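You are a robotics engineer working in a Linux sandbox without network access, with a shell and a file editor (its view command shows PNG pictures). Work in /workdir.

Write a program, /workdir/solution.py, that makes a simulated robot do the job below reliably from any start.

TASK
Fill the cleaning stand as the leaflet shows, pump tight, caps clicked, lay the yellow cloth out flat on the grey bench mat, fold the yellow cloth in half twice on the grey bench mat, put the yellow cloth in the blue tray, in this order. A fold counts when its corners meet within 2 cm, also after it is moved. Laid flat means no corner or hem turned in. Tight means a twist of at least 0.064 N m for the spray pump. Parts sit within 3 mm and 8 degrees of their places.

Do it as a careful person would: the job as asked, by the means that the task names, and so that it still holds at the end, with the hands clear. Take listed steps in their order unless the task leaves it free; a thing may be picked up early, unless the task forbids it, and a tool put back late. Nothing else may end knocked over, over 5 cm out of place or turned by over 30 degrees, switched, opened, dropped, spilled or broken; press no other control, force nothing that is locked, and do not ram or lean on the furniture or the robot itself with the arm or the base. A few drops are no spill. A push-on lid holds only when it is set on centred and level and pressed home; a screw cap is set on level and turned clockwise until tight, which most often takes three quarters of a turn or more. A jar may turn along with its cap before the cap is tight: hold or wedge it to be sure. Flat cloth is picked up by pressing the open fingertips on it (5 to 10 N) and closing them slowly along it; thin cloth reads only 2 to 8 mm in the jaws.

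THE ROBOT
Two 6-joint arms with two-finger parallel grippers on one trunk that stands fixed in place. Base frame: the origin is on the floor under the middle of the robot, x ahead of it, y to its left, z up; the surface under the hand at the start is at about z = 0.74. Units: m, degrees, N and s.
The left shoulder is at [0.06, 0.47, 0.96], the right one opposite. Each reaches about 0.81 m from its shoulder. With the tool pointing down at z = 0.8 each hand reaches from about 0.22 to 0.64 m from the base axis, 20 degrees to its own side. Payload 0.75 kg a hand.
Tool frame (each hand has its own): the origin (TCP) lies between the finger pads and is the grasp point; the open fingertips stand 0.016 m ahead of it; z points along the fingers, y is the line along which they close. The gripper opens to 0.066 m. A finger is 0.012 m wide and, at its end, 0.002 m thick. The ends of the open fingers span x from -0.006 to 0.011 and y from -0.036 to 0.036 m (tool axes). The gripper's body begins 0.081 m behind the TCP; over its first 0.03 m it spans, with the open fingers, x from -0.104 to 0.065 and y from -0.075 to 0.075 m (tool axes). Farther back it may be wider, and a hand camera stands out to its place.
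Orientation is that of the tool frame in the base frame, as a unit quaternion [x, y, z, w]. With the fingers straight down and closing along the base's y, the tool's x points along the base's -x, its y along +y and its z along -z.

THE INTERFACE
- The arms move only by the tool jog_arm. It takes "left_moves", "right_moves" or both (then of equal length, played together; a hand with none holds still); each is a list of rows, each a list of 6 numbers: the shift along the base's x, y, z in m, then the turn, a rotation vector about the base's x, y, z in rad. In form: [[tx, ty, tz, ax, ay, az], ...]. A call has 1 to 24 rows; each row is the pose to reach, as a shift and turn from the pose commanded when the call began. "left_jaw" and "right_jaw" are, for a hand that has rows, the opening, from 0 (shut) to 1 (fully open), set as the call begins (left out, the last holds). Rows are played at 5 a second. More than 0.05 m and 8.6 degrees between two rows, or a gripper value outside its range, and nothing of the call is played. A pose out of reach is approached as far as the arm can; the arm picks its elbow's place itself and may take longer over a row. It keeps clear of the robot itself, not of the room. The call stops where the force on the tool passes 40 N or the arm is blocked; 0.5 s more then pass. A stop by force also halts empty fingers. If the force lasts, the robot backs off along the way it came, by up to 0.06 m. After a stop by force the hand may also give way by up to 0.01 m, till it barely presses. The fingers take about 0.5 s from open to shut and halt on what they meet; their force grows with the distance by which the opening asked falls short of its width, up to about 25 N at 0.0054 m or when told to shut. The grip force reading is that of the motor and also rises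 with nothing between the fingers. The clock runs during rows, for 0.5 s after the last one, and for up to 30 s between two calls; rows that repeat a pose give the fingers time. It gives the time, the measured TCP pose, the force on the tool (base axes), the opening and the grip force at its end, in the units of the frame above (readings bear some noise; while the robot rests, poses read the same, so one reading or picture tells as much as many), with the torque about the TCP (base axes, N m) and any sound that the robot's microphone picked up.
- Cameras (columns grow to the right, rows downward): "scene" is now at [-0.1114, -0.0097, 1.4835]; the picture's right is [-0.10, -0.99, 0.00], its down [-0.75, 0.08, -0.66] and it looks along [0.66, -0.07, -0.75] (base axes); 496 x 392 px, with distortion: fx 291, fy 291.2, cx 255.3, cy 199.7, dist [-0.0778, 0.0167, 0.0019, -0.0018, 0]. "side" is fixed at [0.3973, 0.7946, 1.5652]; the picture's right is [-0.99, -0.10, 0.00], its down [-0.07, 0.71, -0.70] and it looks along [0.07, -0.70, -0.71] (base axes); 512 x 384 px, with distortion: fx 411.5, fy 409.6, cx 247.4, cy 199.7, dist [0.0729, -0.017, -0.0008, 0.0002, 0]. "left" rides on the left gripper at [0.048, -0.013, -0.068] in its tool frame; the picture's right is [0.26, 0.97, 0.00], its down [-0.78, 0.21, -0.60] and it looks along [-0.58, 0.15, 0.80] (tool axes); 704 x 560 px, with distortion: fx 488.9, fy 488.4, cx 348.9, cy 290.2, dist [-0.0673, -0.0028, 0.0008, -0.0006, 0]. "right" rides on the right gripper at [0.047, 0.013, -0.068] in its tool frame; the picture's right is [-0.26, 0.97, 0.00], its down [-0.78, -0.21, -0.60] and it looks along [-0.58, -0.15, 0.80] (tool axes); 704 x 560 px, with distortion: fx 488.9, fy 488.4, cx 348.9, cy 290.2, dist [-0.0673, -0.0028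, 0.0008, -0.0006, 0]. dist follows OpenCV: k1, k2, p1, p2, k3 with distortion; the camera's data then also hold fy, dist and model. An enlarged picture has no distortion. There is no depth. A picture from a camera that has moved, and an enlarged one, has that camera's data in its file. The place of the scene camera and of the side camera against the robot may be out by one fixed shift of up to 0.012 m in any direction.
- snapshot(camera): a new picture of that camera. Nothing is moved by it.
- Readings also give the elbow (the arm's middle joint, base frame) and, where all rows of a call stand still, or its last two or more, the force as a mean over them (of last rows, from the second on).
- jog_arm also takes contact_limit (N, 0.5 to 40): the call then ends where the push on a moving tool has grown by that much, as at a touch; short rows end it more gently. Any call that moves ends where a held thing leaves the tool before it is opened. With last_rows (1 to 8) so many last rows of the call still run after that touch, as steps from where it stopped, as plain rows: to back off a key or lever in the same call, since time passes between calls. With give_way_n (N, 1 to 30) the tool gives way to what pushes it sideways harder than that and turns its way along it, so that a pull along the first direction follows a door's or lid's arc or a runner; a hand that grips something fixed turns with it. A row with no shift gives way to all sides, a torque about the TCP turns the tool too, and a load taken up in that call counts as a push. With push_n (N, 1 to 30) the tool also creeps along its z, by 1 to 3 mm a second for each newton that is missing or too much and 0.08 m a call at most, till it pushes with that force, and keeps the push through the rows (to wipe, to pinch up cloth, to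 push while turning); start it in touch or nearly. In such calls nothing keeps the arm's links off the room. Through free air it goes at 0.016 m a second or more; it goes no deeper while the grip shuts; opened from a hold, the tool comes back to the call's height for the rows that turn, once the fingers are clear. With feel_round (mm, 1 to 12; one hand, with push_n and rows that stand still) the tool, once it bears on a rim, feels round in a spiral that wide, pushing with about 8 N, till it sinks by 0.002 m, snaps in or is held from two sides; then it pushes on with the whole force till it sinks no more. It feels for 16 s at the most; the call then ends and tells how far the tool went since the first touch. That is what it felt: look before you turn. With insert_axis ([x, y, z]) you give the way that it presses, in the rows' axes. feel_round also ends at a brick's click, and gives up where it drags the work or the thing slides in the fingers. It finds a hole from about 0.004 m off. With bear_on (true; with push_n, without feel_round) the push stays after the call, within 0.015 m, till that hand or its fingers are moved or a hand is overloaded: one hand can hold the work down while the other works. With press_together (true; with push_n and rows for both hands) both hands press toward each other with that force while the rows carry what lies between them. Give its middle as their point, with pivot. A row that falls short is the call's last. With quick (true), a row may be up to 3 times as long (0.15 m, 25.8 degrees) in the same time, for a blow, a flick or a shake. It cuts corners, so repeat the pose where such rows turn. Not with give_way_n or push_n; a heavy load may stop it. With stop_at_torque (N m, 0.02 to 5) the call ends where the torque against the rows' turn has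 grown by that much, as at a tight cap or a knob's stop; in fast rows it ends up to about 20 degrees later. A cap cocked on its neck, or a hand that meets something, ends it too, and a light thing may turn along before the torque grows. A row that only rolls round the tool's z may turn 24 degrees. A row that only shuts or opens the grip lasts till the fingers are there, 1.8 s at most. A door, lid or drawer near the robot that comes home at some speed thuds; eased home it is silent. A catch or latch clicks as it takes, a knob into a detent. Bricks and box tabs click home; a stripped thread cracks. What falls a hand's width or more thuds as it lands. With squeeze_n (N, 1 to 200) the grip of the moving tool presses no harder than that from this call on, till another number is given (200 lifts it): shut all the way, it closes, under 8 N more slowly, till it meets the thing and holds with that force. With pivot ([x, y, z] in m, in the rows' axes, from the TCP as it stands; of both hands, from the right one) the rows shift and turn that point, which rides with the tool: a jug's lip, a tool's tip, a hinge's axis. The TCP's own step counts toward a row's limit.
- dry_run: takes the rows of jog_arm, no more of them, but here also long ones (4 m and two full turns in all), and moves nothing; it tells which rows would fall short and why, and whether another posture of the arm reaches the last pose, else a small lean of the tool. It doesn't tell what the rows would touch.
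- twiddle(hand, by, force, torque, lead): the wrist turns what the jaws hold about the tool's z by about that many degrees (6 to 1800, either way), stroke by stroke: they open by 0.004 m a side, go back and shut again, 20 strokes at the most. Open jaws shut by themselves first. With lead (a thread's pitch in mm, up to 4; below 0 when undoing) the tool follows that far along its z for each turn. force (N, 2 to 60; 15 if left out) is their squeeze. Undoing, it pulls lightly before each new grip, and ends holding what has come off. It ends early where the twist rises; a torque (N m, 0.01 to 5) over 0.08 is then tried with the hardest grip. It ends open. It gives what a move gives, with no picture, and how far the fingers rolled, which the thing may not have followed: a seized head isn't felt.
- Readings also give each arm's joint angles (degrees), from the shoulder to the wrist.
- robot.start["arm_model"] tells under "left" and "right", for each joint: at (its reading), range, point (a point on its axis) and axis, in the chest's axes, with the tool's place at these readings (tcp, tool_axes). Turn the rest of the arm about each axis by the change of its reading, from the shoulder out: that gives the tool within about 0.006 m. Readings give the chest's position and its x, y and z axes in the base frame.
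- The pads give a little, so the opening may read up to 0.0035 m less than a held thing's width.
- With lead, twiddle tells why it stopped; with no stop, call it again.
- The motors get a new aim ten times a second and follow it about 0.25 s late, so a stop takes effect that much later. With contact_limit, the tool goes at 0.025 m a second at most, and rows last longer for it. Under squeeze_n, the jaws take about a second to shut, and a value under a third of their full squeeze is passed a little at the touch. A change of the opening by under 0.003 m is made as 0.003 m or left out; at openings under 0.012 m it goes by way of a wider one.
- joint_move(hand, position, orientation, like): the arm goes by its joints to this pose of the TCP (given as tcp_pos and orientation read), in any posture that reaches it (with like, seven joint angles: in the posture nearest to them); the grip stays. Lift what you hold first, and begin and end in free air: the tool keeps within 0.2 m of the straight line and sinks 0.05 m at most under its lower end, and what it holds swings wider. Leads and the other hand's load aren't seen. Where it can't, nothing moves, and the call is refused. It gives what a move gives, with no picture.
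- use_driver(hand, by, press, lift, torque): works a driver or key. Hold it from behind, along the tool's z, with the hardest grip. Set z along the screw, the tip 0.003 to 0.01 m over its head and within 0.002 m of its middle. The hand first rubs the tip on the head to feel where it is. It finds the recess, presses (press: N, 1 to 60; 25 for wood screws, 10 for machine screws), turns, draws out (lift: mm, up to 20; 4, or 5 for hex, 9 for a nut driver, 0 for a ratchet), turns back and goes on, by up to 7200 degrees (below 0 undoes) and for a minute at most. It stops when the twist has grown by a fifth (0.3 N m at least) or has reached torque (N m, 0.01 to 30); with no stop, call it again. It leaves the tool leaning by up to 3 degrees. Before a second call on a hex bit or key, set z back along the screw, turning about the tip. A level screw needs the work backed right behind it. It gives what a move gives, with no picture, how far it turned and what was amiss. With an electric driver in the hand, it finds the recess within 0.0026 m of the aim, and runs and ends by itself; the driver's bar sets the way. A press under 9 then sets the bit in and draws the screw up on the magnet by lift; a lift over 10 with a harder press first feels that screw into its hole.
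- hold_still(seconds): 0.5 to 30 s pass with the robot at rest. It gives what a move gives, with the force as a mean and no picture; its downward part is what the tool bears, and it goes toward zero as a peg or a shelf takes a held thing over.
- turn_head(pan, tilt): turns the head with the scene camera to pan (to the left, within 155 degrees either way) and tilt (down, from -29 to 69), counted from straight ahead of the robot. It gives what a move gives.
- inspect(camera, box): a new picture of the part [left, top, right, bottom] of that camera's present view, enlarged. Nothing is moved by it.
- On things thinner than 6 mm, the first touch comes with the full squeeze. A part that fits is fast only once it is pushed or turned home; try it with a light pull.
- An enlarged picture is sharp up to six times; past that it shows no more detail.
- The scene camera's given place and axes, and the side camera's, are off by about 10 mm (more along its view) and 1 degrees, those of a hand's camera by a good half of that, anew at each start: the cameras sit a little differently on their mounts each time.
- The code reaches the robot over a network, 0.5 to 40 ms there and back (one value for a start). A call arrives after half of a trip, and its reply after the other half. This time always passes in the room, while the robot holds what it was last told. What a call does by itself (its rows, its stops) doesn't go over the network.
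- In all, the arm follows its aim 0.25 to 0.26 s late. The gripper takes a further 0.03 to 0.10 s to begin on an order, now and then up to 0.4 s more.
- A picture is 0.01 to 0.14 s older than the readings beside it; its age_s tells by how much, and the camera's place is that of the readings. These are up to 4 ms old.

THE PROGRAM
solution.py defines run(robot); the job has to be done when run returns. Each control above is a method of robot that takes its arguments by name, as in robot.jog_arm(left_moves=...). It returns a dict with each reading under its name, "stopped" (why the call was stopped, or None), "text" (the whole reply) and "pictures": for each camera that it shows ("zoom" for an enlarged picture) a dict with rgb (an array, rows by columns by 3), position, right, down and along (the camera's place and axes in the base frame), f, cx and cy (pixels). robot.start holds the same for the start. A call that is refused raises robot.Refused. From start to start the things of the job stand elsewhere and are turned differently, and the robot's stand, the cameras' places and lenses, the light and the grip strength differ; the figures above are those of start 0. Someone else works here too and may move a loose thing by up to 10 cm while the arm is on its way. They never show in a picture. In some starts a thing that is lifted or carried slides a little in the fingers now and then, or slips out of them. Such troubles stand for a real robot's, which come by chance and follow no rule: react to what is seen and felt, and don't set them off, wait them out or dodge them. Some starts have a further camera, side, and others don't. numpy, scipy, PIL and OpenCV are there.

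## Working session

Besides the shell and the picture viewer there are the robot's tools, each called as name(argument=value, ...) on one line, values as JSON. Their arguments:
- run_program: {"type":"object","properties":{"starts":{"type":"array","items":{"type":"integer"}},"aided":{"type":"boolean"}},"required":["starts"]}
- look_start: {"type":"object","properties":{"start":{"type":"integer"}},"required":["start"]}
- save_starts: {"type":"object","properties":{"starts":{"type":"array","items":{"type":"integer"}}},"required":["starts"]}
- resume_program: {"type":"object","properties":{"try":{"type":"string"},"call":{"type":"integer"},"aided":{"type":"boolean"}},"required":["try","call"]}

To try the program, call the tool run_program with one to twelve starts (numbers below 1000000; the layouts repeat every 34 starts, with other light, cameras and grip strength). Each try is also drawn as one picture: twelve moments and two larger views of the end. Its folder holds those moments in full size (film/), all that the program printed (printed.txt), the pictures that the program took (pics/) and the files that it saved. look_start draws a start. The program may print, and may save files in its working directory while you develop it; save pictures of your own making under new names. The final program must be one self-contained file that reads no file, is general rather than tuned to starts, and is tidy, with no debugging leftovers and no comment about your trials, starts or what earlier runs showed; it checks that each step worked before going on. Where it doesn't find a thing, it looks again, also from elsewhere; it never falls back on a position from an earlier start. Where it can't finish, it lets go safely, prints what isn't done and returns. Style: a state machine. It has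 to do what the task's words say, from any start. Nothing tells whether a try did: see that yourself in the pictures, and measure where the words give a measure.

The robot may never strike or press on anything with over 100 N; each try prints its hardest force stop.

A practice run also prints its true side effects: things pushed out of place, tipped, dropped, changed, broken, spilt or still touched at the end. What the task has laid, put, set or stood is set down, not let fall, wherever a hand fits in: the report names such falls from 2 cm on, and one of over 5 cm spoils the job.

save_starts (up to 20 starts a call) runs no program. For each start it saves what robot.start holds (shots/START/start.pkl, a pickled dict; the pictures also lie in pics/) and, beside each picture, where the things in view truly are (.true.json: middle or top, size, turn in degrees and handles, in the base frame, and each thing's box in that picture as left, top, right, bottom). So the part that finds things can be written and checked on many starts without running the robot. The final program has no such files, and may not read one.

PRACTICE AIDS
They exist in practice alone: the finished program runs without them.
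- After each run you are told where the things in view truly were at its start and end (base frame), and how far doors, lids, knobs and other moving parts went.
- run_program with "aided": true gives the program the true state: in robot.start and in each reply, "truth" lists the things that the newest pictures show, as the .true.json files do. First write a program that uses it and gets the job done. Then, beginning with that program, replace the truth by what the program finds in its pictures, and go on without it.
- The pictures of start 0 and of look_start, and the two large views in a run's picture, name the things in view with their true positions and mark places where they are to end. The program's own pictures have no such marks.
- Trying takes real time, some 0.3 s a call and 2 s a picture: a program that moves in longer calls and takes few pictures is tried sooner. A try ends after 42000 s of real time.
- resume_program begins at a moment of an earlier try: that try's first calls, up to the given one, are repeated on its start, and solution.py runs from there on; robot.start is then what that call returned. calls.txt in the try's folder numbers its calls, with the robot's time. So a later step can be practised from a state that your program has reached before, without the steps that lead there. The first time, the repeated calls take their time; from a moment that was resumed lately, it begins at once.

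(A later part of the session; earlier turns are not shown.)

```bash
cd /workdir; sed -n 275,323p parts/p85_cloth.py; cat parts/p90_job.py parts/p80_outline.py
```

```text
                ease = 1 - 0.15 * abs(turning_to_square(*pair)) - (pair[0].place[0] + pair[1].place[0]) / 2 + place[0]
                options.append((trust(pair[0]) * trust(pair[1]) * ease * (0.1 + np.exp(-((run - CLOTH_SIDE) / 0.07) ** 2)), pair))
        return options

    def open_up(self, outline, boldness):
        """Do the likeliest thing to get the cloth flat; with more boldness, unlikelier things get their turn.

        Corners by which the cloth has hung in vain are trusted less; a cloth that stays small is stuck in itself.
        """
        self.setbacks = self.setbacks + 1 if outline.area < 1.06 * self.area_when_hung else 0
        stuck = self.setbacks > 0 and outline.area / CLOTH_SIDE ** 2 < (0.62 if self.setbacks < 3 else 0.88)
        self.area_when_hung = 0.0
        place = self.work_place()
        options = [(worth * np.exp(boldness * self.chance.normal()), corners)
                   for worth, corners in self.choices(outline, place, stuck)]
        for worth, corners in sorted(options, key=lambda option: -option[0]):
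            try:
                pinches, waypoints = (self.plan_hang(place, *corners) if len(corners) == 2 else
                                      cheapest(self.plan_drag, [(hand, place, *corners, stuck) for hand in HANDS]))
            except Trouble:
                continue
            note("  ACTION", worth, [(c.place[:2], c.quality) for c in corners], "stuck", stuck)
            for (hand, near), corner in zip(self.peek(pinches).items(), corners):
                tip = corner.place + corner.inward * 0.006
                seen = near.height_on_ray(outline.view.pose.p, tip)
                if seen is None:
                    raise Trouble("the cloth is not where it was")
                pinches[hand].shift(seen - tip)
            self.take(pinches)
            self.sweep(waypoints)
            if len(corners) == 2:
                self.lay_out(pinches, place, turning_to_square(*corners))
                self.area_when_hung = outline.area * (len(self.holding) == 2)
            self.last_held = [self.tip(hand).p - AHEAD * BITE for hand in self.holding]
            self.let_go(-AHEAD * 0.01)
            return
        raise Trouble("no corner of the cloth is within reach")

    def plan_drag(self, hand, place, corner, stuck):
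        """One hand draws a corner to the near left of the work place; a stuck cloth is hung and turned on the way."""
        goal, far = place + TRAIL[-1], place + TRAIL[1] if stuck else corner.place
        turning = wrap(bearing(far - goal) - bearing(corner.inward))
        turning = wrap(2 * turning + np.pi) / 2 if stuck else np.clip(turning, -70 * DEG, 70 * DEG)
        pinches = {hand: Pinch(corner.place, corner.inward, self.chance.uniform(0.02, 0.03) if stuck else 0.044)}
        cost, spot = self.plan_pinches(pinches, 15 if stuck else 90, {hand: (goal, turning)}), pinches[hand].spot
        if stuck:
            stations = zip([(spot + place + TRAIL[0]) / 2, *(place + TRAIL)], (0, 0.5, 1, 1, 1))
        else:
            rise = 0.03 + 0.12 * ramp(unit(goal - spot) @ corner.inward, 0, 0.7)
# ---------------------------------------------------------------- the state machine

STEPS = [("mount", "spray bottle"), ("mount", "spray pump"), ("tighten", "spray pump"), ("mount", "blue cap"),
         ("click", "blue cap"), ("mount", "dust brush"), ("mount", "swab tube"), ("mount", "green cap"),
         ("click", "green cap"), ("mount", "dust blower")]
CLOTH_STEPS = ["lay the cloth out flat", "fold the cloth", "fold the cloth again", "put the cloth in the tray"]
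MOST_TRIES = {"survey": 3, "mount": 7, "tighten": 14, "click": 3, "spread": 24, "fold": 10, "stow": 5, "recover": 40}


def folds_shown(outline):
    """How many neat folds the cloth has by its outline, or None if it has no neat shape."""
    quad = outline.quad()
    sides, fill = sides_of(quad), outline.area / area_of(quad)
    note("  SHAPE", sides * 1e3, length(quad[:2] - quad[2:]) * 1e3, "fill %.3f area %.3f" % (fill, outline.area / 0.09),
         [round(c.quality, 1) for c in outline.corners])
    short, long = sides[::2], sides[1::2]
    square = all(corner_near([outline], point, unit(quad.mean(0) - point), 0.012, 0.5) is not None for point in quad)
    if square and outline.area > 0.93 * CLOTH_SIDE ** 2 and sides.min() > 0.281 and sides.max() < 0.32:
        return 0
    if fill > 0.9 and long.min() > 0.27 and long.max() < 0.325 and short.min() > 0.12 and short.max() < 0.175:
        return 1
    if fill > 0.88 and sides.min() > 0.115 and sides.max() < 0.185:
        return 2
    return None


class Job:
    """Each state does one thing, checks it and returns the next state; any trouble leads to recover."""

    def __init__(self, robot):
        self.cell = Cell(robot)
        self.bench = Bench(self.cell)
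        self.fitter, self.folder = Fitter(self.bench), Folder(self.bench)
        self.tries, self.fastened = Counter(), set()
        self.name, self.transfer, self.outline = None, None, None
        self.folds_made, self.cloth_done = 0, 0
        self.resume = self.survey

    def run(self):
        state = self.survey
        while state:
            try:
                note("STATE", state.__name__, self.name)
                state = state()
            except Trouble as trouble:
                note(f"Trouble in {state.__name__}: {trouble}.")
                state = self.recover if self.may_try("recover") else self.finish

    def may_try(self, action, name=None):
        self.tries[action, name] += 1
        return self.tries[action, name] <= MOST_TRIES[action]

    def is_done(self, action, name):
        return name in (self.bench.mounted if action == "mount" else self.fastened)

    def survey(self):
        if not self.may_try("survey"):
            return self.finish
        for hand in HANDS:
            self.cell.anchor(hand, PARKED[hand])
        self.bench.survey()
        probe("survey")
        self.resume = self.choose
        return self.choose

    def choose(self):
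        """The first step at the stand that is still to be done and may still be tried."""
        self.fastened &= self.bench.mounted
        for action, name in STEPS:
            base = MOUNTS[name][0] if action == "mount" else name
            if not self.is_done(action, name) and base in self.bench.mounted | {"stand"} and self.may_try(action, name):
                self.name = name
                return {"mount": self.fetch, "tighten": self.tighten, "click": self.click}[action]
        self.resume = self.judge_cloth
        return self.judge_cloth

    def fetch(self):
        """Pick the part up; if that hand cannot mount it so, put it where it can be taken better."""
        fitter, bench = self.fitter, self.bench
        if self.name not in bench.things:
            self.search()
        self.transfer, direct = fitter.plan(self.name)
        between = self.transfer.place.tool * self.transfer.grip.held
        fitter.pick(self.transfer)
        if direct:
            return self.mount
        fitter.set_down(self.transfer.place.tool, between)
        return self.choose

    def search(self):
        """Look for a missing part with the hands' cameras, over another stretch of the mat each time."""
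        self.fitter.park()
        stretch = (0.2, 0.45, 0.1, 0.65)[self.tries["mount", self.name] % 4]
        self.bench.refresh(self.bench.look_round(self.bench.mat_point(0.26, stretch)))
        if self.name not in self.bench.things:
            raise Trouble(f"the {self.name} is not in sight")

    def mount(self):
        fitter, name = self.fitter, self.name
        fitter.carry(self.transfer.place.tool.shifted(UP * (entry_of(name) + 0.025)))
        seat = fitter.insert()
        fitter.let_go(self.transfer.grip.opening(0.009))
        fitter.check_mount(name, seat)
        probe("mounted", name)
        if name.endswith("cap") and "snap" in self.cell.heard:
            self.fastened.add(name)
        return self.choose

    def tighten(self):
        fitter = self.fitter
        stuck, down = fitter.tighten(), fitter.screwed_down()
        note("  screwed", stuck, down * 1e3)
        probe("mounted", self.name)
        if stuck and down > THREAD_TRAVEL:
            self.fastened.add(self.name)
        elif stuck:
            fitter.stuck = 1.0
        return self.choose

    def click(self):
        fitter, name = self.fitter, self.name
        clicked = fitter.press_home(name)
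        fitter.check_mount(name, self.bench.seat(name))
        probe("mounted", name)
        if clicked:
            self.fastened.add(name)
        return self.choose

    def judge_cloth(self):
        """Look how far the cloth has got; only folds that were made from the flat count."""
        self.outline = self.folder.look(2 ** self.folds_made)
        probe("judge")
        folds = folds_shown(self.outline)
        if folds is None or folds > self.folds_made:
            self.cloth_done = self.folds_made = 0
            return self.spread if self.may_try("spread") else self.finish
        self.cloth_done = folds + 1
        if folds < 2:
            return self.fold if self.may_try("fold") else self.finish
        if np.abs(self.bench.things["tray"].pose.local(self.outline.points)[:, :2]).max() < 0.107:
            self.cloth_done = len(CLOTH_STEPS)
            return self.finish
        return self.stow if self.may_try("stow") else self.finish

    def spread(self):
        self.folder.open_up(self.outline, boldness=min(0.15 * (self.tries["spread", None] - 1), 1.0))
        return self.judge_cloth

    def fold(self):
        """Make the next fold; a cloth that lies where it cannot be folded is laid out anew."""
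        folder, quad = self.folder, self.outline.quad()
        try:
            plan = (folder.plan_first_fold if self.cloth_done == 1 else folder.plan_second_fold)(quad)
        except Trouble as trouble:
            note("  no plan", trouble)
            return self.spread
        self.folds_made = self.cloth_done
        folder.fold(quad, *plan)
        return self.judge_cloth

    def stow(self):
        self.bench.find_again("tray")
        self.folder.stow(self.outline)
        return self.judge_cloth

    def let_go_safely(self):
        self.folder.put_down()
        if self.fitter.load:
            self.fitter.put_back()
        for hand in HANDS:
            self.fitter.withdraw(hand)

    def recover(self):
        """Empty the hands, take them out of the way, and look where things are now."""
        self.let_go_safely()
        if self.resume == self.choose:
            self.bench.refresh()
        return self.resume

    def finish(self):
        try:
            self.let_go_safely()
        except Trouble as trouble:
            note(f"The hands are not clear: {trouble}.")
        left = [f"{action} the {name}" for action, name in STEPS if not self.is_done(action, name)]
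        left += CLOTH_STEPS[self.cloth_done:]
        note("Not done: " + ", ".join(left) + "." if left else "The job is done.")


def run(robot):
    Job(robot).run()
# ---------------------------------------------------------------- seeing the cloth

CLOTH_SIDE, LAYER = 0.30, 0.004
OUTLINE_STEP = 0.002


def cloth_mask(view):
    """The pixels of the largest yellow patch."""
    redness, blueness, bright = np.moveaxis(tones(view), -1, 0)
    yellow = (blueness < -0.4) & (redness > -0.15) & (redness < 0.1 - 0.22 * blueness) & (bright > -1.8)
    yellow = cv2.morphologyEx(yellow.astype(np.uint8), cv2.MORPH_OPEN, np.ones((3, 3)))
    count, labels, stats, _ = cv2.connectedComponentsWithStats(yellow)
    if count < 2 or stats[1:, cv2.CC_STAT_AREA].max() < 300:
        raise Trouble("the cloth is not in sight")
    return ndimage.binary_fill_holes(labels == 1 + stats[1:, cv2.CC_STAT_AREA].argmax())


class Corner:
    """A corner of the cloth's outline: where it is, the ways along its two edges, and how like a sewn corner it is."""

    def __init__(self, points, shown, index):
        self.index, self.place = index, points[index]
        near, far = (points.take(index + np.array([steps, -steps]), 0, mode="wrap") for steps in (5, 22))
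        self.edges = unit(far - near)
        self.inward = unit(self.edges.sum(0))
        tip_angle, angle = angle_between(*(near - self.place)), angle_between(*(far - self.place))
        self.quality = ramp(tip_angle, 140 * DEG, 100 * DEG) * ramp(angle, 135 * DEG, 100 * DEG)
        self.sharpness = ramp(angle, 80 * DEG, 50 * DEG)
        self.quality *= shown.take(index + np.arange(-10, 11), mode="wrap").all()


class Outline:
    """The cloth's outline, anticlockwise, as one picture shows it if the cloth lies so many layers high."""

    def __init__(self, view, layers=1):
        self.view, self.mask = view, cloth_mask(view)
        contours = cv2.findContours(self.mask.astype(np.uint8), cv2.RETR_EXTERNAL, cv2.CHAIN_APPROX_NONE)[0]
        pixels = ndimage.gaussian_filter1d(max(contours, key=len)[:, 0].astype(float), 1.2, 0, mode="wrap")
        points = view.on_level(pixels, TABLE + layers * LAYER)
        area = np.cross(points, np.roll(points, -1, 0))[:, 2].sum() / 2
        points, self.area = points[::int(np.sign(area))], abs(area)
        run = np.r_[0, np.cumsum(length(np.diff(points, axis=0)))]
        self.points = np.array([np.interp(np.arange(0, run[-1], OUTLINE_STEP), run, axis) for axis in points.T]).T
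        self.shown = view.shows(view.project(self.points), 3)
        self.middle = (self.points.min(0) + self.points.max(0)) / 2
        bend = sum(self.bends(steps) for steps in (4, 8, 14)) / 3
        peaks = np.flatnonzero((bend == ndimage.maximum_filter1d(bend, 25, mode="wrap")) & (bend > 35 * DEG))
        self.corners = [Corner(self.points, self.shown, index) for index in peaks]

    def bends(self, steps):
        """How far the outline turns left at each point, taken over so many steps either way."""
        before, after = self.points - np.roll(self.points, steps, 0), np.roll(self.points, -steps, 0) - self.points
        return np.arctan2(np.cross(before, after)[:, 2], (before * after).sum(1))

    def run_between(self, first, second):
        """The length of the outline from one corner on to the other."""
        return (second.index - first.index) % len(self.points) * OUTLINE_STEP

    def quad(self):
        """The four outermost points: near left, near right, far right, far left."""
        skew = cv2.minAreaRect(self.points[:, :2].astype(np.float32))[2]
        skew = ((skew + 45) % 90 - 45) * DEG
        return np.array([self.points[(self.points @ heading(skew + way * DEG)).argmax()] for way in (135, 225, 315, 45)])

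    def height_on_ray(self, eye, point):
        """Where the ray from another eye to a point of the table first meets this picture's cloth, from below; or None."""
        ray = point + np.outer(np.arange(0, 0.07, 0.002), (eye - point) / (eye - point)[2])
        pixels = self.view.project(ray)
        meets = self.view.pick(self.mask, pixels) & self.view.shows(pixels)
        return ray[meets.argmax()] if meets.any() else None


def corner_near(outlines, place, inward, reach, least_quality=0.15):
    """Where the outlines have a corner that opens that way, within reach of the place; or None."""
    found = [corner.place for outline in outlines for corner in outline.corners
             if corner.quality > least_quality and length(corner.place - place) < reach and corner.inward @ inward > 0.8]
    return np.mean(found, 0) if found else None


def sides_of(quad):
    """The lengths of the near, right, far and left side."""
    return length(np.roll(quad, -1, 0) - quad)


def area_of(quad):
    return length(np.cross(quad[2] - quad[0], quad[3] - quad[1])) / 2
```

```bash
cd /workdir; cat parts/p00_base.py parts/p40_arm.py parts/p72_mover.py
```

```text
"""Fill the cleaning stand, then flatten, fold and put away the yellow cloth.

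The program calibrates both arms and the cameras against each other, finds every thing by
fitting its shape to the pictures, and works through the job as a state machine in which
each state checks its own result. Lengths are in metres, angles in radians.
"""
import itertools
from collections import Counter
from contextlib import suppress

import cv2
import numpy as np
from scipy import ndimage
from scipy.optimize import least_squares
from scipy.spatial import cKDTree
from scipy.spatial.transform import Rotation

MM = 1e-3
DEG = np.pi / 180
UP = np.array([0.0, 0.0, 1.0])
TABLE = 0.74
HANDS = ("left", "right")


class Trouble(Exception):
    """A step did not work out; the state machine looks again and retries it."""


def note(*words):
    """Report progress."""
    print(*words)


def probe(*words):
    pass


# ---------------------------------------------------------------- geometry

def unit(v):
    v = np.asarray(v, float)
    return v / np.maximum(np.linalg.norm(v, axis=-1, keepdims=True), 1e-12)


def length(v):
    return np.linalg.norm(v, axis=-1)


def wrap(angle):
    return (angle + np.pi) % (2 * np.pi) - np.pi


def heading(angle):
    return np.array([np.cos(angle), np.sin(angle), 0.0])


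def bearing(v):
    return np.arctan2(v[1], v[0])


def at_height(point, z):
    return np.array([point[0], point[1], z])


def rot_y(a):
    c, s = np.cos(a), np.sin(a)
    return np.array([[c, 0, s], [0, 1, 0], [-s, 0, c]])


def rot_z(a):
    c, s = np.cos(a), np.sin(a)
    return np.array([[c, -s, 0], [s, c, 0], [0, 0, 1]])


def turn(rotvec):
    return cv2.Rodrigues(np.asarray(rotvec, float))[0]


def rotvec_of(matrix):
    return Rotation.from_matrix(matrix).as_rotvec()


def turn_between(a, b):
    """The shortest rotation that takes direction a to direction b."""
    axis = np.cross(a, b)
    return turn(unit(axis) * np.arctan2(length(axis), np.dot(a, b)))


def angle_between(a, b):
    return np.arctan2(length(np.cross(a, b)), np.dot(a, b))


def across(axis):
    """Two unit vectors at right angles to the axis and to each other."""
    first = unit(np.cross(axis, UP if abs(axis[2]) < 0.9 else [1.0, 0.0, 0.0]))
    return first, np.cross(axis, first)


def frame_along(way):
    return np.c_[(*across(unit(way)), unit(way))]


def tool_down(yaw, tilt=0.0):
    """Fingers down, leaning by tilt toward the heading yaw, along which the camera looks."""
    return rot_z(yaw) @ rot_y(-tilt) @ np.diag([-1.0, 1.0, -1.0])


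class Pose:
    """A place p and the axes R, as columns."""

    def __init__(self, p, R):
        self.p = np.array(p, float)
        self.R = np.array(R, float)

    def __mul__(self, other):
        return Pose(self.p + self.R @ other.p, self.R @ other.R)

    def inverse(self):
        return Pose(-self.R.T @ self.p, self.R.T)

    def world(self, points):
        return np.asarray(points) @ self.R.T + self.p

    def local(self, points):
        return (np.asarray(points) - self.p) @ self.R

    def shifted(self, shift):
        return Pose(self.p + shift, self.R)

    def nudged(self, six):
        """Shifted and turned along its own axes."""
        return self * Pose(six[:3], turn(six[3:]))

    def offset_to(self, other):
        """The shift and the rotation vector that lead to the other pose, in base axes."""
        return np.r_[other.p - self.p, rotvec_of(other.R @ self.R.T)]

    def toward(self, other, share):
        step = self.offset_to(other) * share
        return Pose(self.p + step[:3], turn(step[3:]) @ self.R)


# ---------------------------------------------------------------- pictures

class View:
    """A picture with the camera that took it: its lens, its pose, and the reading that this is based on."""

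    def __init__(self, picture, camera, basis, pose):
        self.rgb, self.camera, self.basis, self.pose = picture["rgb"], camera, basis, pose
        self.postures = {}
        self.focal = np.array([picture["f"], picture.get("fy", picture["f"])], float)
        self.centre = np.array([picture["cx"], picture["cy"]], float)
        self.dist = np.array(picture.get("dist", np.zeros(5)), float)
        self.size = np.array(self.rgb.shape[1::-1])
        self.hidden = np.zeros(self.rgb.shape[:2], bool)
        self.cache = {}

    def project(self, points):
        local = self.pose.local(points)
        flat = local[..., :2] / np.maximum(local[..., 2:], 1e-5)
        if self.dist.any():
            k1, k2, p1, p2, k3 = self.dist
            near = np.clip(flat, -1.1, 1.1)
            x, y = near[..., 0], near[..., 1]
            r2 = x * x + y * y
            gain = r2 * (k1 + r2 * (k2 + r2 * k3))
            flat = flat + np.stack([x * gain + 2 * p1 * x * y + p2 * (r2 + 2 * x * x),
                                    y * gain + 2 * p2 * x * y + p1 * (r2 + 2 * y * y)], -1)
        return flat * self.focal + self.centre

    def undistort(self, pixels):
        flat = (np.asarray(pixels, float) - self.centre) / self.focal
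        if not self.dist.any() or not flat.size:
            return flat
        return cv2.undistortPointsIter(flat.reshape(-1, 1, 2), np.eye(3), self.dist, None, None,
                                       (3, 12, 1e-7)).reshape(flat.shape)

    def rays(self, pixels):
        flat = self.undistort(pixels)
        return unit(np.concatenate([flat, np.ones_like(flat[..., :1])], -1) @ self.pose.R.T)

    def on_level(self, pixels, z):
        """Where the rays through these pixels meet the height z."""
        rays = self.rays(pixels)
        return self.pose.p + rays * ((z - self.pose.p[2]) / np.minimum(rays[..., 2], -0.15))[..., None]

    def shows(self, pixels, margin=0):
        """Which pixels lie in the picture and are not hidden by the robot."""
        inside = ((pixels >= margin) & (pixels <= self.size - 1 - margin)).all(-1)
        return inside & ~self.pick(self.hidden, pixels)

    def pick(self, image, pixels):
        at = np.clip(np.rint(pixels), 0, self.size - 1).astype(int)
        return image[at[..., 1], at[..., 0]]

    def pixel_size(self, point):
        return length(point - self.pose.p) / self.focal[0]


def sample(image, pixels):
    """The image's values at an array (rows, columns, 2) of places between pixels."""
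    at = np.ascontiguousarray(pixels, np.float32)
    return cv2.remap(image, at, None, cv2.INTER_LINEAR, borderMode=cv2.BORDER_REPLICATE)


def given_pose(picture):
    u, _, v = np.linalg.svd(np.c_[picture["right"], picture["down"], picture["along"]])
    return Pose(picture["position"], u @ v)


# ---------------------------------------------------------------- moving the arms

ROW_SHIFT, ROW_TURN, MOST_ROWS = 0.048, 8.3 * DEG, 24
COMPLIANCE = np.array([0.25, 0.14, 0.13, 0.8, 0.8, 5.0]) * DEG  # of each joint, per N m


def straight(hand, start, end, step):
    """Poses on the straight way, turning the way round that the wrist can go."""
    move = start.offset_to(end)
    if length(move[3:]) > 1.5:
        halfway = forward(hand, (inverse(hand, start) + inverse(hand, end)) / 2).R
        move[3:] = min(move[3:], move[3:] - 2 * np.pi * unit(move[3:]),
                       key=lambda way: length(rotvec_of(turn(way / 2) @ start.R @ halfway.T)))
    return [Pose(start.p + move[:3] * s, turn(move[3:] * s) @ start.R) for s in eased(move, step)]


def by_joints(hand, start, end, step):
    """Poses on the way on which all joints turn evenly."""
    first, last = inverse(hand, start), inverse(hand, end)
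    move = np.r_[start.offset_to(end)[:3], (last - first)[3:] * 1.2]
    return [forward(hand, first + (last - first) * s) for s in eased(move, step)]


def eased(move, step):
    """The shares of a move that its rows reach; a fast move ends on a short row."""
    rows = max(length(move[:3]) / step, length(move[3:]) / (7.5 * DEG))
    count = max(1, int(np.ceil(rows)))
    shares = np.arange(1, count + 1) / count
    return np.r_[shares[:-1], 1 - 0.2 / count, 1] if rows > 0.5 and step > 0.015 else shares


def fits_rows(hand, aims):
    """Whether each step between these joint aims is short enough for a row."""
    poses = [forward(hand, aim) for aim in aims]
    steps = np.array([start.offset_to(end) for start, end in zip(poses, poses[1:])])
    return length(steps[:, :3]).max() < ROW_SHIFT and length(steps[:, 3:]).max() < ROW_TURN


class Arm:
    """One arm: where it truly is, and how far its soft, rubbing joints have to be led."""

    def __init__(self, hand, calibration, reply):
        self.hand = hand
        self.calibration = calibration
        self.read(reply)
        self.aim = self.q.copy()
        self.lean = np.zeros(6)
        self.anchored = False

    def read(self, reply):
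        self.q = read_joints(self.hand, reply)
        self.width = reply[self.hand + "_grip_width"]
        self.force = np.array(reply[self.hand + "_contact_force"])
        self.torque = np.array(reply[self.hand + "_wrist_torque"])

    @property
    def pose(self):
        return forward(self.hand, self.q + self.calibration.offsets(self.hand))

    def give(self, q):
        """How far each joint sags under its aim, and the half width of its friction band."""
        _, wrist, tool, axes = chain(self.hand, q)
        lever = (length((wrist - SHOULDER[self.hand])[:2]) + length((tool.p - SHOULDER[self.hand])[:2])) / 2
        hanging = -np.cross(axes[3:5], tool.p - wrist)[:, 2]
        sag = np.array([0, 3.0 * lever - 0.15, 0.4, 1.7 * hanging[0], 1.7 * hanging[1] - 0.05, 0])
        band = np.array([0.2, 0.45 + 1.6 * lever, 0.5, 0.35, 0.3, 0.3])
        return sag * DEG, band * DEG

    def aims_along(self, poses):
        """Joint aims that lead the true tool through the poses."""
        aims, place = [], self.q.copy()
        for pose in poses:
            q = inverse(self.hand, pose) - self.calibration.offsets(self.hand)
            sag, band = self.give(q)
            moves = np.abs(q - place) > 0.25 * DEG
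            self.lean = np.where(moves, np.sign(q - place), self.lean * [0.5, 1, 0.8, 0.5, 0.5, 0.5])
            place = np.where(moves, q, place)
            aims.append(q - sag + self.lean * band)
        return aims

    def pushing(self, force):
        """The change of the joints' aims that makes a blocked tool push with that force."""
        return COMPLIANCE * (force @ jacobian(self.hand, self.q)[:3])


class Cell:
    """The robot with both arms and its cameras."""

    def __init__(self, robot):
        self.robot = robot
        self.calibration = Calibration()
        self.arms = {hand: Arm(hand, self.calibration, robot.start) for hand in HANDS}
        self.lens = dict(robot.start["pictures"])
        self.heard = ""

    def call(self, control, **arguments):
        try:
            reply = getattr(self.robot, control)(**arguments)
        except self.robot.Refused as refusal:
            raise Trouble(f"{control} was refused: {refusal}") from refusal
        for arm in self.arms.values():
            if arm.hand + "_tcp_pos" in reply:
                arm.read(reply)
        self.heard += reply["text"]
        return reply

    def anchor(self, hand, pose):
        """Go there by the joints, through free air; afterwards the commanded pose is known."""
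        arm = self.arms[hand]
        aim = arm.aims_along([pose])[-1]
        commanded = forward(hand, aim)
        self.call("joint_move", hand=hand, position=commanded.p.tolist(), like=readings_of(hand, aim).tolist(),
                  orientation=Rotation.from_matrix(commanded.R).as_quat().tolist())
        arm.aim, arm.anchored = aim, True

    def play(self, aims, jaws=None, **options):
        """Send joint aims, a list for each hand, as rows; returns why the robot stopped, if it did."""
        rows = {hand: [self.arms[hand].aim] for hand in aims}
        for k in range(max(len(own) for own in aims.values())):
            for parts in itertools.count(1):
                legs = {hand: np.linspace(rows[hand][-1], own[min(k, len(own) - 1)], parts + 1) for hand, own in aims.items()}
                if all(fits_rows(hand, leg) for hand, leg in legs.items()):
                    break
            for hand, leg in legs.items():
                rows[hand] += list(leg[1:])
        pending = {hand: own[1:] for hand, own in rows.items()}
        stopped = None
        while any(pending.values()) and not stopped:
            arguments = dict(options)
            for hand in aims:
                arm, batch = self.arms[hand], pending[hand][:MOST_ROWS]
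                start = forward(hand, arm.aim)
                arguments[hand + "_moves"] = [start.offset_to(forward(hand, aim)).tolist() for aim in batch]
                if jaws and hand in jaws:
                    arguments[hand + "_jaw"] = float(np.clip(jaws[hand] / JAW_SPAN, 0, 1))
                arm.aim, pending[hand] = batch[-1], pending[hand][MOST_ROWS:]
            reply = self.call("jog_arm", **arguments)
            stopped = reply["stopped"] or ("a pose was out of reach" if "out of reach" in reply["text"] else None)
        if stopped:
            for hand in aims:
                self.lose_anchor(hand)
        return stopped

    def lose_anchor(self, hand):
        """The robot has changed the arm's aim by itself, to about the one that keeps the arm where it is."""
        arm = self.arms[hand]
        arm.aim, arm.anchored = arm.q - arm.give(arm.q)[0], False

    def follow(self, paths, jaws=None, **options):
        """Lead the hands through lists of true poses."""
        stopped = self.play({hand: self.arms[hand].aims_along(path) for hand, path in paths.items()}, jaws, **options)
        if stopped:
            raise Trouble("the move was stopped: " + stopped)

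    def move(self, hand, pose, step=0.04, jaw=None, **options):
        self.move_both({hand: pose}, step, None if jaw is None else {hand: jaw}, **options)

    def move_both(self, poses, step=0.04, jaws=None, **options):
        self.follow({hand: straight(hand, self.arms[hand].pose, pose, step) for hand, pose in poses.items()}, jaws, **options)

    def grip(self, jaws, rows=1, **options):
        """Stand still while the fingers go to these openings."""
        self.play({hand: [self.arms[hand].aim] * rows for hand in jaws}, jaws, **options)

    def view(self, camera, around=None, margin=0.0):
        """A new picture, or the part of it around some points, enlarged, with a margin in metres."""
        if around is None:
            picture = self.lens[camera] = self.call("snapshot", camera=camera)["pictures"][camera]
        else:
            whole, points = self.placed(camera, self.lens[camera]), np.reshape(around, (-1, 3))
            pixels = whole.project(points)
            half = np.ptp(pixels, axis=0) / 2 + margin / whole.pixel_size(points.mean(0))
            half = whole.size * np.clip((half / whole.size).max(), 1 / 12, 0.5)
            middle = np.clip((pixels.min(0) + pixels.max(0)) / 2, half, whole.size - half)
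            box = np.rint(np.r_[middle - half, middle + half]).astype(int).tolist()
            picture = self.call("inspect", camera=camera, box=box)["pictures"]["zoom"]
        view = self.placed(camera, picture)
        view.postures = {hand: (arm.q, arm.width) for hand, arm in self.arms.items()}
        self.hide_arms(view)
        return view

    def placed(self, camera, picture):
        basis = given_pose(picture) if camera == "scene" else self.arms[camera].q
        return View(picture, camera, basis, self.calibration.camera_pose(camera, basis))

    def hide_arms(self, view):
        pieces = []
        for hand, (q, width) in view.postures.items():
            pieces += arm_pieces(hand, q + self.calibration.offsets(hand), width)[:6 if hand == view.camera else None]
        hide_pieces(view, pieces)


def looking_at(hand, place, yaw, target):
    """The tool pose at this place whose camera has the target between and above the fingers."""
    pose = Pose(place, tool_down(yaw))
    for _ in range(3):
        camera = pose * CAMERA_MOUNT[hand]
        pose.R = turn_between(camera.R @ unit([0, -0.08, 1]), unit(target - camera.p)) @ pose.R
    return pose


class Mover:
    """Takes the hands through free air."""

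    def __init__(self, bench):
        self.bench, self.cell, self.planner = bench, bench.cell, Planner(bench)

    def travel(self, goals, width=None, load=None):
        """Go to a pose for each hand, on a clear route; load is the grip on a part that comes along."""
        arms, paths = self.cell.arms, {}
        for hand, goal in goals.items():
            legs = self.planner.route(hand, arms[hand].pose, goal, max(arms[hand].width, width or 0), load)
            paths[hand] = [pose for leg in legs for pose in leg + leg[-1:]][:-1]
        self.cell.follow(paths, None if width is None else dict.fromkeys(goals, width))
        for hand, goal in goals.items():
            if length(arms[hand].pose.p - goal.p) > 0.009:
                self.cell.anchor(hand, goal)
            if length(arms[hand].pose.p - goal.p) > 0.014:
                raise Trouble(f"the {hand} hand falls short")

    def park(self, hands=HANDS):
        away = {hand: PARKED[hand] for hand in hands if length(self.cell.arms[hand].pose.p - PARKED[hand].p) > 0.03}
        if away:
            self.travel(away)

    def withdraw(self, hand):
        """Open the fingers and take the hand up and away, from wherever it has come to a stop."""
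        arm = self.cell.arms[hand]
        if length(arm.pose.p - PARKED[hand].p) > 0.03:
            if arm.width < 0.055:
                self.cell.grip({hand: arm.width + 0.012}, 2, squeeze_n=200)
            back = arm.pose * HOVER
            rise = UP * max(0, TABLE + 0.15 - arm.pose.p[2])
            high = pulled_in(hand, back.shifted(rise + 0.03 * unit(at_height(PARKED[hand].p - back.p, 0))))
            self.cell.play({hand: arm.aims_along(straight(hand, arm.pose, back, 0.012) + straight(hand, back, high, 0.025))})
            self.cell.anchor(hand, high)
            try:
                self.park([hand])
            except Trouble:
                self.cell.anchor(hand, PARKED[hand])
```

```bash
cd /workdir; cat parts/p65_bench.py parts/p20_body.py parts/p31_fingers.py
```

```text
# ---------------------------------------------------------------- the bench

PARKED = {"left": Pose([0.22, 0.56, 1.05], tool_down(0)), "right": Pose([0.24, -0.52, 1.05], tool_down(0))}
# Viewpoints round the stand: x from the stand, y, z and the hand's yaw in degrees.
VIEWPOINTS = {"left": [(-0.20, 0.46, 0.97, -50), (-0.30, 0.34, 1.03, -80), (-0.26, 0.17, 0.96, -5),
                       (-0.08, 0.10, 0.96, 60), (-0.07, 0.34, 0.99, -55)],
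              "right": [(-0.07, -0.12, 0.96, 40), (-0.08, -0.12, 1.08, 120), (-0.07, -0.30, 0.96, 120),
                        (-0.23, -0.30, 1.02, 30), (-0.29, -0.14, 0.98, 70)]}
PLATFORM_EDGE = np.array([0.178, 0.862])  # x and z of the upper front edge of the robot's body
IN_REACH = np.min([length((CELLS - SHOULDER[hand])[..., :2]) for hand in HANDS], 0) < 0.76


class Bench:
    """Where the things on the bench are, and how much room there is between them."""

    def __init__(self, cell):
        self.cell = cell
        self.things = {}
        self.mounted = set()
        self.mat = np.ones(CELLS.shape[:2], bool)
        self.heap = np.zeros(CELLS.shape[:2])

    def survey(self):
        """Look round the stand with all cameras, calibrate them, and find everything."""
        cell = self.cell
        cell.call("turn_head", pan=3, tilt=50)
        wide = cell.view("scene")
        guesses = likely_poses(FIXTURES["stand"][1], [wide], find_mat([wide]), 1)
        if not guesses:
            raise Trouble("the stand is not in sight")
        stand = guesses[0][1].p + UP * 0.03
        views = [cell.view("scene", stand + [-0.1, 0, 0], 0.27), cell.view("scene", stand + [0.1, -0.04, 0.08], 0.22)]
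        views += self.look_round(stand)
        support = cell.calibration.solve(views)
        if any(sum(count >= 12 for view, count in zip(views, support) if view.camera == camera) < least
               for camera, least in (("scene", 1), ("left", 3), ("right", 3))):
            raise Trouble("the cameras do not see enough of the same features")
        wide.pose = cell.calibration.camera_pose("scene", wide.basis)
        for view in views + [wide]:
            cell.hide_arms(view)
        self.mat = find_mat([wide])
        self.things = {"leaflet": find_leaflet(cell.calibration.landmarks, at_height(stand, TABLE), self.mat, wide)}
        views += self.overview()
        for name in list(FIXTURES) + list(PARTS):
            if not self.locate(name, views) and name in ("stand", "tray"):
                raise Trouble(f"the {name} is not in sight")

    def look_round(self, target):
        """Pictures of a place from both hands' cameras, taken from all sides."""
        cell, views = self.cell, []
        for spots in zip(*VIEWPOINTS.values()):
            cell.move_both({hand: looking_at(hand, [min(target[0], 0.62) + x, y, z], yaw * DEG, target + [0.02, 0, 0.02])
                            for hand, (x, y, z, yaw) in zip(VIEWPOINTS, spots)}, 0.045, dict.fromkeys(HANDS, JAW_SPAN))
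            views += [cell.view(hand) for hand in HANDS]
        cell.move_both(PARKED, 0.045)
        return views

    def mat_point(self, ahead, right):
        """The point of the mat that far from its near left corner."""
        cells = CELLS[self.mat]
        return np.array([cells[:, 0].min() + ahead, cells[:, 1].max() - right, TABLE])

    def overview(self):
        """Enlarged pictures of the whole mat; they also tell where the cloth lies."""
        views = [self.cell.view("scene", self.mat_point(0.21, right), 0.2) for right in (0.17, 0.46, 0.72)]
        self.mark_cloth(views)
        return views

    def mark_cloth(self, views):
        cloth = ndimage.binary_opening(votes(views, CELLS, 8, 0, "yellow") > 0.4)
        self.heap = np.minimum(0.006 * cloth + ndimage.distance_transform_edt(cloth) * CELL, 0.055)

    def open_cells(self, but):
        """The cells on and beside the mat on which no other thing is known to stand."""
        allowed = ndimage.binary_dilation(self.mat, iterations=4) & IN_REACH
        for name, thing in self.things.items():
            if name == "leaflet":
                local = thing.pose.local(CELLS)
                allowed &= (local[..., 2] > 0) | (np.abs(local[..., 1]) > LEAFLET.size[1] / 2)
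            elif name != but and {name, but} - {"block", "post", "dust brush"}:
                allowed &= ~ndimage.binary_fill_holes(thing.distance(CELLS + UP * 0.011) < 0.004)
        return allowed

    def others(self, *but):
        return [thing for name, thing in self.things.items() if name not in but]

    def locate(self, name, views):
        """Search the views for a thing, in each way that it may rest; returns whether it was found."""
        shape, *rests = FIXTURES[name] if name in FIXTURES else (PARTS[name].shape, *PARTS[name].rests)
        allowed, matches = self.open_cells(name), []
        for rest in rests:
            colour, edges, thing = search(shape, rest, views, allowed, self.others(name, "post"))
            if colour > 0.2 and edges > 0.33 or name == "tray" and colour > 0.4:
                matches.append((edges * colour ** 0.3, thing))
                if edges > 0.6:
                    break
        if not matches:
            self.things.pop(name, None)
            return False
        thing = self.things[name] = max(matches, key=lambda match: match[0])[1]
        if name == "dust brush" and "block" in self.things and "post" not in self.things:
            block = self.things["block"].pose.p
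            self.things["post"] = Thing(POST, Pose(at_height(2 * block - thing.pose.p, TABLE), np.eye(3)))
        return True

    def find_again(self, name):
        """Search for a thing round its last place; where it is hidden, it counts as unmoved."""
        known = self.things[name]
        if not self.locate(name, [self.cell.view("scene", known.pose.p, 0.25)]):
            self.things[name] = known

    def forget(self, name):
        self.things.pop(name, None)
        self.mounted.discard(name)

    def on_seat(self, name, seat, more_views=()):
        """The part, as the cameras see it on or about its seat, and the share of its edges that show."""
        views = list(more_views) + [self.cell.view("scene", seat.p + UP * 0.04, 0.07)]
        thing, others, axis = Thing(PARTS[name].shape, seat), self.others(name), seat.R[:, 2]
        take_best(thing, views, twists(np.outer(np.arange(-8 if name == "spray pump" else -2, 9) * MM, axis)), others)
        edges = fit_edges(thing, views, wobble(1 * MM, 1.5 * MM, 2.5 * DEG), others)
        if edges < 0.6:
            other, leans = Thing(thing.shape, seat), np.arange(-24, 25, 4)[:, None] * DEG
            take_best(other, views, grid_of(twists(np.outer(np.arange(0, 26, 3) * MM, axis)), *(
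                twists(turns=leans * way, about=axis * entry_of(name)) for way in np.eye(3)[:2])), others, 2 * MM)
            rival = fit_edges(other, views, wobble(2 * MM, 2 * MM, 3 * DEG), others)
            if rival > edges + 0.08:
                thing, edges = other, rival
        return thing, edges

    def seat(self, name):
        return seat_of(name, self.things[MOUNTS[name][0]])

    def is_by_seat(self, name):
        return MOUNTS[name][0] in self.mounted | {"stand"} and length(self.things[name].pose.p - self.seat(name).p) < 0.03

    def locate_on_seat(self, name, views):
        """Look whether a part is on its seat, be it ever so badly."""
        if MOUNTS[name][0] not in self.mounted | {"stand"}:
            return False
        thing, edges = self.on_seat(name, self.seat(name))
        note("  on seat", name, edges, colour_share(name, thing, views, self.others()))
        if edges < 0.58 or (colour_share(name, thing, views, self.others()) or 0) < 0.25:
            return False
        self.things[name] = thing
        if sits_right(name, thing, self.seat(name)):
            self.mounted.add(name)
        return True

    def refresh_fixtures(self, views):
        """Search for the stand and the block where they no longer show; what they bear goes along with them."""
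        for name, riders in (("stand", self.mounted), ("block", {"post"})):
            known = self.things.get(name)
            if known and fit_edges(Thing(known.shape, known.pose), views, table_freedom(known, 2 * MM), self.others(name)) < 0.4:
                riders = {rider: self.things.pop(rider) for rider in riders & self.things.keys()}
                self.locate(name, views)
                move = self.things.setdefault(name, known).pose * known.pose.inverse()
                note("  fixture", name, known.pose.offset_to(self.things[name].pose) * 1e3)
                self.things.update({rider: Thing(thing.shape, move * thing.pose) for rider, thing in riders.items()})

    def refresh(self, more_views=()):
        """Check that the things are where they were, and search for those that are not."""
        views = self.overview() + list(more_views)
        self.refresh_fixtures(views)
        for name in [name for name in PARTS if name in self.things and name not in self.mounted]:
            thing, others = Thing(PARTS[name].shape, self.things[name].pose), self.others(name)
            share = colour_share(name, thing, views, others)
            if share is not None and share < 0.3 and fit_edges(thing, views, table_freedom(thing, 2 * MM), others) < 0.45:
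                del self.things[name]
        for name in PARTS:
            if name not in self.things and not self.locate_on_seat(name, views):
                self.locate(name, views)

    def room(self, points, ignore=()):
        """How far each of the points keeps from the things and the robot's body."""
        heap = cell_values(self.heap, points) * ("cloth" not in ignore)
        room = np.where(heap > 0, np.maximum(points[:, 2] - TABLE - heap, 0.004), 1.0)
        room = np.minimum(room, length(np.maximum(points[:, ::2] - PLATFORM_EDGE, 0)))
        for name, thing in self.things.items():
            if name not in ignore:
                room = np.minimum(room, thing.distance(points))
        return room

    def arm_room(self, hand, pose, width, ignore=()):
        """How far the arm keeps from everything; the fingers may come nearer than the rest, and reach the table."""
        points = arm_skin(hand, pose, width)
        fingers, rest = points[:len(FINGER_SKIN)], points[len(FINGER_SKIN):]
        rest = rest[(rest[:, 2] < TABLE + 0.18) | (self.things["leaflet"].distance(rest) < 0.05)]
        room = min(self.room(fingers, ignore).min(), 3 * (fingers[:, 2].min() - TABLE) + 0.008)
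        return min(room, self.room(rest, ignore).min() - 0.006, rest[:, 2].min() - TABLE - 0.01) if len(rest) else room


# ---------------------------------------------------------------- the gripper's bulk

FINGER_SECTIONS = np.array([[16.3, -2, 9, 2], [-10, -11.5, 13, 14.5], [-45, -24, 19, 26], [-77, -22, 18, 22]]) * MM
GRIPPER_BOXES = np.array([[[-28, 28], [-75, 75], [-108, -77]], [[-108, -28], [-22, 22], [-135, -98]],
                          [[28, 66], [-27, 27], [-92, -67]], [[-38, 38], [-38, 38], [-228, -108]]]) * MM
FINGERTIP = np.array([0.0035, 0.0, 0.016])


def finger_pieces(width):
    """Both fingers as lists of eight corners, in the tool's axes."""
    return [np.array([[x, side * (width / 2 + y), z] for z, *xs, thick in FINGER_SECTIONS[k:k + 2]
                      for x in xs for y in (0, thick)]) for k in range(3) for side in (-1, 1)]


def body_pieces():
    return [np.array(list(itertools.product(*box))) for box in GRIPPER_BOXES]


def skin(corners, spacing):
    """Points all over the surface of a piece with eight corners."""
    cube = corners.reshape(2, 2, 2, 3)
    shares = [np.linspace(0, 1, int(length(np.diff(cube, axis=k)).max() / spacing) + 2) for k in range(3)]
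    grid = np.stack(np.meshgrid(*shares, indexing="ij"), -1).reshape(-1, 3)
    grid = grid[((grid == 0) | (grid == 1)).any(1)]
    weights = np.stack([1 - grid, grid], -1)
    return np.einsum("ni,nj,nk,ijkc->nc", weights[:, 0], weights[:, 1], weights[:, 2], cube)


BODY_SKIN = np.concatenate([skin(piece, 0.02) for piece in body_pieces()])
FINGER_SKIN = np.concatenate([skin(piece, 0.007 + 0.002 * k) for k, piece in enumerate(finger_pieces(0.002))])


def finger_skin(width):
    return FINGER_SKIN + np.outer(np.sign(FINGER_SKIN[:, 1]), [0, width / 2 - 0.001, 0])


def link_piece(start, end, radius):
    first, second = across(unit(end - start))
    return np.array([p + radius * (a * first + b * second) for p in (start, end) for a in (-1, 1) for b in (-1, 1)])


FOREARM_SKIN = skin(link_piece(np.zeros(3), UP * FOREARM, 0.034), 0.05)


def arm_pieces(hand, q, width):
    """The fingers, the gripper's body, the forearm and the upper arm, in base axes."""
    elbow, wrist, tool, _ = chain(hand, q)
    return ([tool.world(piece) for piece in finger_pieces(width) + body_pieces()]
            + [link_piece(elbow, wrist, 0.036), link_piece(SHOULDER[hand], elbow, 0.05)])


def arm_skin(hand, pose, width):
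    """Points on the fingers, then on the gripper's body and the forearm, with the tool at this pose."""
    elbow, wrist, _, _ = chain(hand, inverse(hand, pose))
    return np.r_[pose.world(np.r_[finger_skin(width), BODY_SKIN]), Pose(wrist, frame_along(elbow - wrist)).world(FOREARM_SKIN)]


def hide_pieces(view, pieces):
    """Mark the pixels that these convex pieces cover."""
    cover = np.zeros(view.hidden.shape, np.uint8)
    for piece in pieces:
        local = view.pose.local(skin(piece, 0.03))
        local = local[unit(local)[:, 2] > 0.25]
        if len(local) > 2:
            cv2.fillConvexPoly(cover, cv2.convexHull(np.rint(view.project(view.pose.world(local))).astype(np.int32)), 1)
    view.hidden = cv2.dilate(cover, np.ones((5, 5), np.uint8)) > 0


def within_reach(hand, pose, bend=16 * DEG):
    """Whether the joints can take the tool there, with some room to their limits."""
    q = inverse(hand, pose)
    return (q[1] < 79 * DEG and bend < q[2] < 136 * DEG and abs(q[3]) < 150 * DEG
            and 10 * DEG < q[4] < 120 * DEG and abs(q[5]) < 166 * DEG)


def fingertip_drop(R, width):
    """How far the fingertips reach below the TCP."""
    return -(np.concatenate(finger_pieces(width)[:2]) @ R[2]).min()


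FINGER_EDGES = np.array([[[7.89, 37.42, 15], [13.02, 48.09, -10]],
                         [[9, 33.18, 16.35], [-1.5, 33.04, 16.12]],
                         [[-2.35, 33.33, 15], [-11.32, 35.82, -10]]]) * MM


class FingerOutline:
    """The straight edges of a hand's open fingers, from the part of its pictures that stays dark."""

    def __init__(self, views):
        view = views[0]
        bright = cv2.GaussianBlur(np.max([v.rgb.mean(2) for v in views], 0).astype(np.float32), (0, 0), 0.8)
        dark = bright < 0.55 * np.median(bright[:view.size[1] // 5])
        count, labels, stats, _ = cv2.connectedComponentsWithStats(dark.astype(np.uint8))
        largest = 1 + np.argsort(-stats[1:, cv2.CC_STAT_AREA])[:2]
        self.hidden = np.isin(labels, largest)
        self.rays = []
        for label in sorted(largest, key=lambda k: stats[k, cv2.CC_STAT_LEFT]):
            outline = max(cv2.findContours((labels == label).astype(np.uint8), cv2.RETR_EXTERNAL,
                                           cv2.CHAIN_APPROX_NONE)[0], key=len)[:, 0]
            self.rays.append(self.edges_of(view, bright, outline))

    @staticmethod
    def edges_of(view, bright, outline):
        """Two rays on each of the outer edge, the tip's edge and the inner edge of one finger."""
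        top = outline[outline[:, 1].argmin()]
        near = np.roll(outline, len(outline) // 2 - outline[:, 1].argmin(), 0)
        near = near[(length(near - top) < 170) & (near[:, 0] > 3) & (near[:, 0] < view.size[0] - 4)]
        near = near[np.abs(np.arange(len(near)) - length(near - top).argmin()) < 170].astype(float)
        inward = 1 if top[0] < view.size[0] / 2 else -1
        if (near[-1, 0] - near[0, 0]) * inward < 0:
            near = near[::-1]
        first = length(near - top).argmin()
        chord = unit(near[-1] - near[first])
        second = first + np.abs((near[first:] - near[first]) @ [chord[1], -chord[0]]).argmax()
        rays = []
        for part in (near[:first - 7], near[first + 6:second - 4], near[second + 6:]):
            if len(part) < 12:
                return None
            along = unit(part[-1] - part[0])
            normal = np.array([along[1], -along[0]])
            steps = np.arange(-5, 5.1, 0.5)
            profile = sample(bright, part[:, None] + steps[:, None] * normal)
            share = (profile - profile[:, :1]) / (profile[:, -1:] - profile[:, :1] + 1e-3)
            edge = view.undistort(part + normal * (5.25 - 0.5 * np.clip(share, 0, 1).sum(1))[:, None])
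            vx, vy, x, y = cv2.fitLine((edge * 500).astype(np.float32), cv2.DIST_HUBER, 0.3, 0.01, 0.001)[:, 0]
            direction, middle = np.array([vx, vy]), np.array([x, y]) / 500
            rays.append([np.r_[middle + direction * (direction @ (end - middle)), 1] for end in edge[[0, -1]]])
        return np.array(rays)

    def misses(self, mount):
        """How far, in standard errors, the seen edges lie off the fingers' true edges."""
        misses = []
        for rays in self.rays:
            if rays is None:
                continue
            side = np.sign((mount.R @ rays[1, 0])[1] * 0.1 + mount.p[1])
            edges = mount.local(FINGER_EDGES * [1, side, 1])
            planes = unit(np.cross(edges[:, 0], edges[:, 1]))
            misses += list(np.einsum("eij,ej->ei", rays, planes).ravel() / 0.001)
        return np.array(misses)
```

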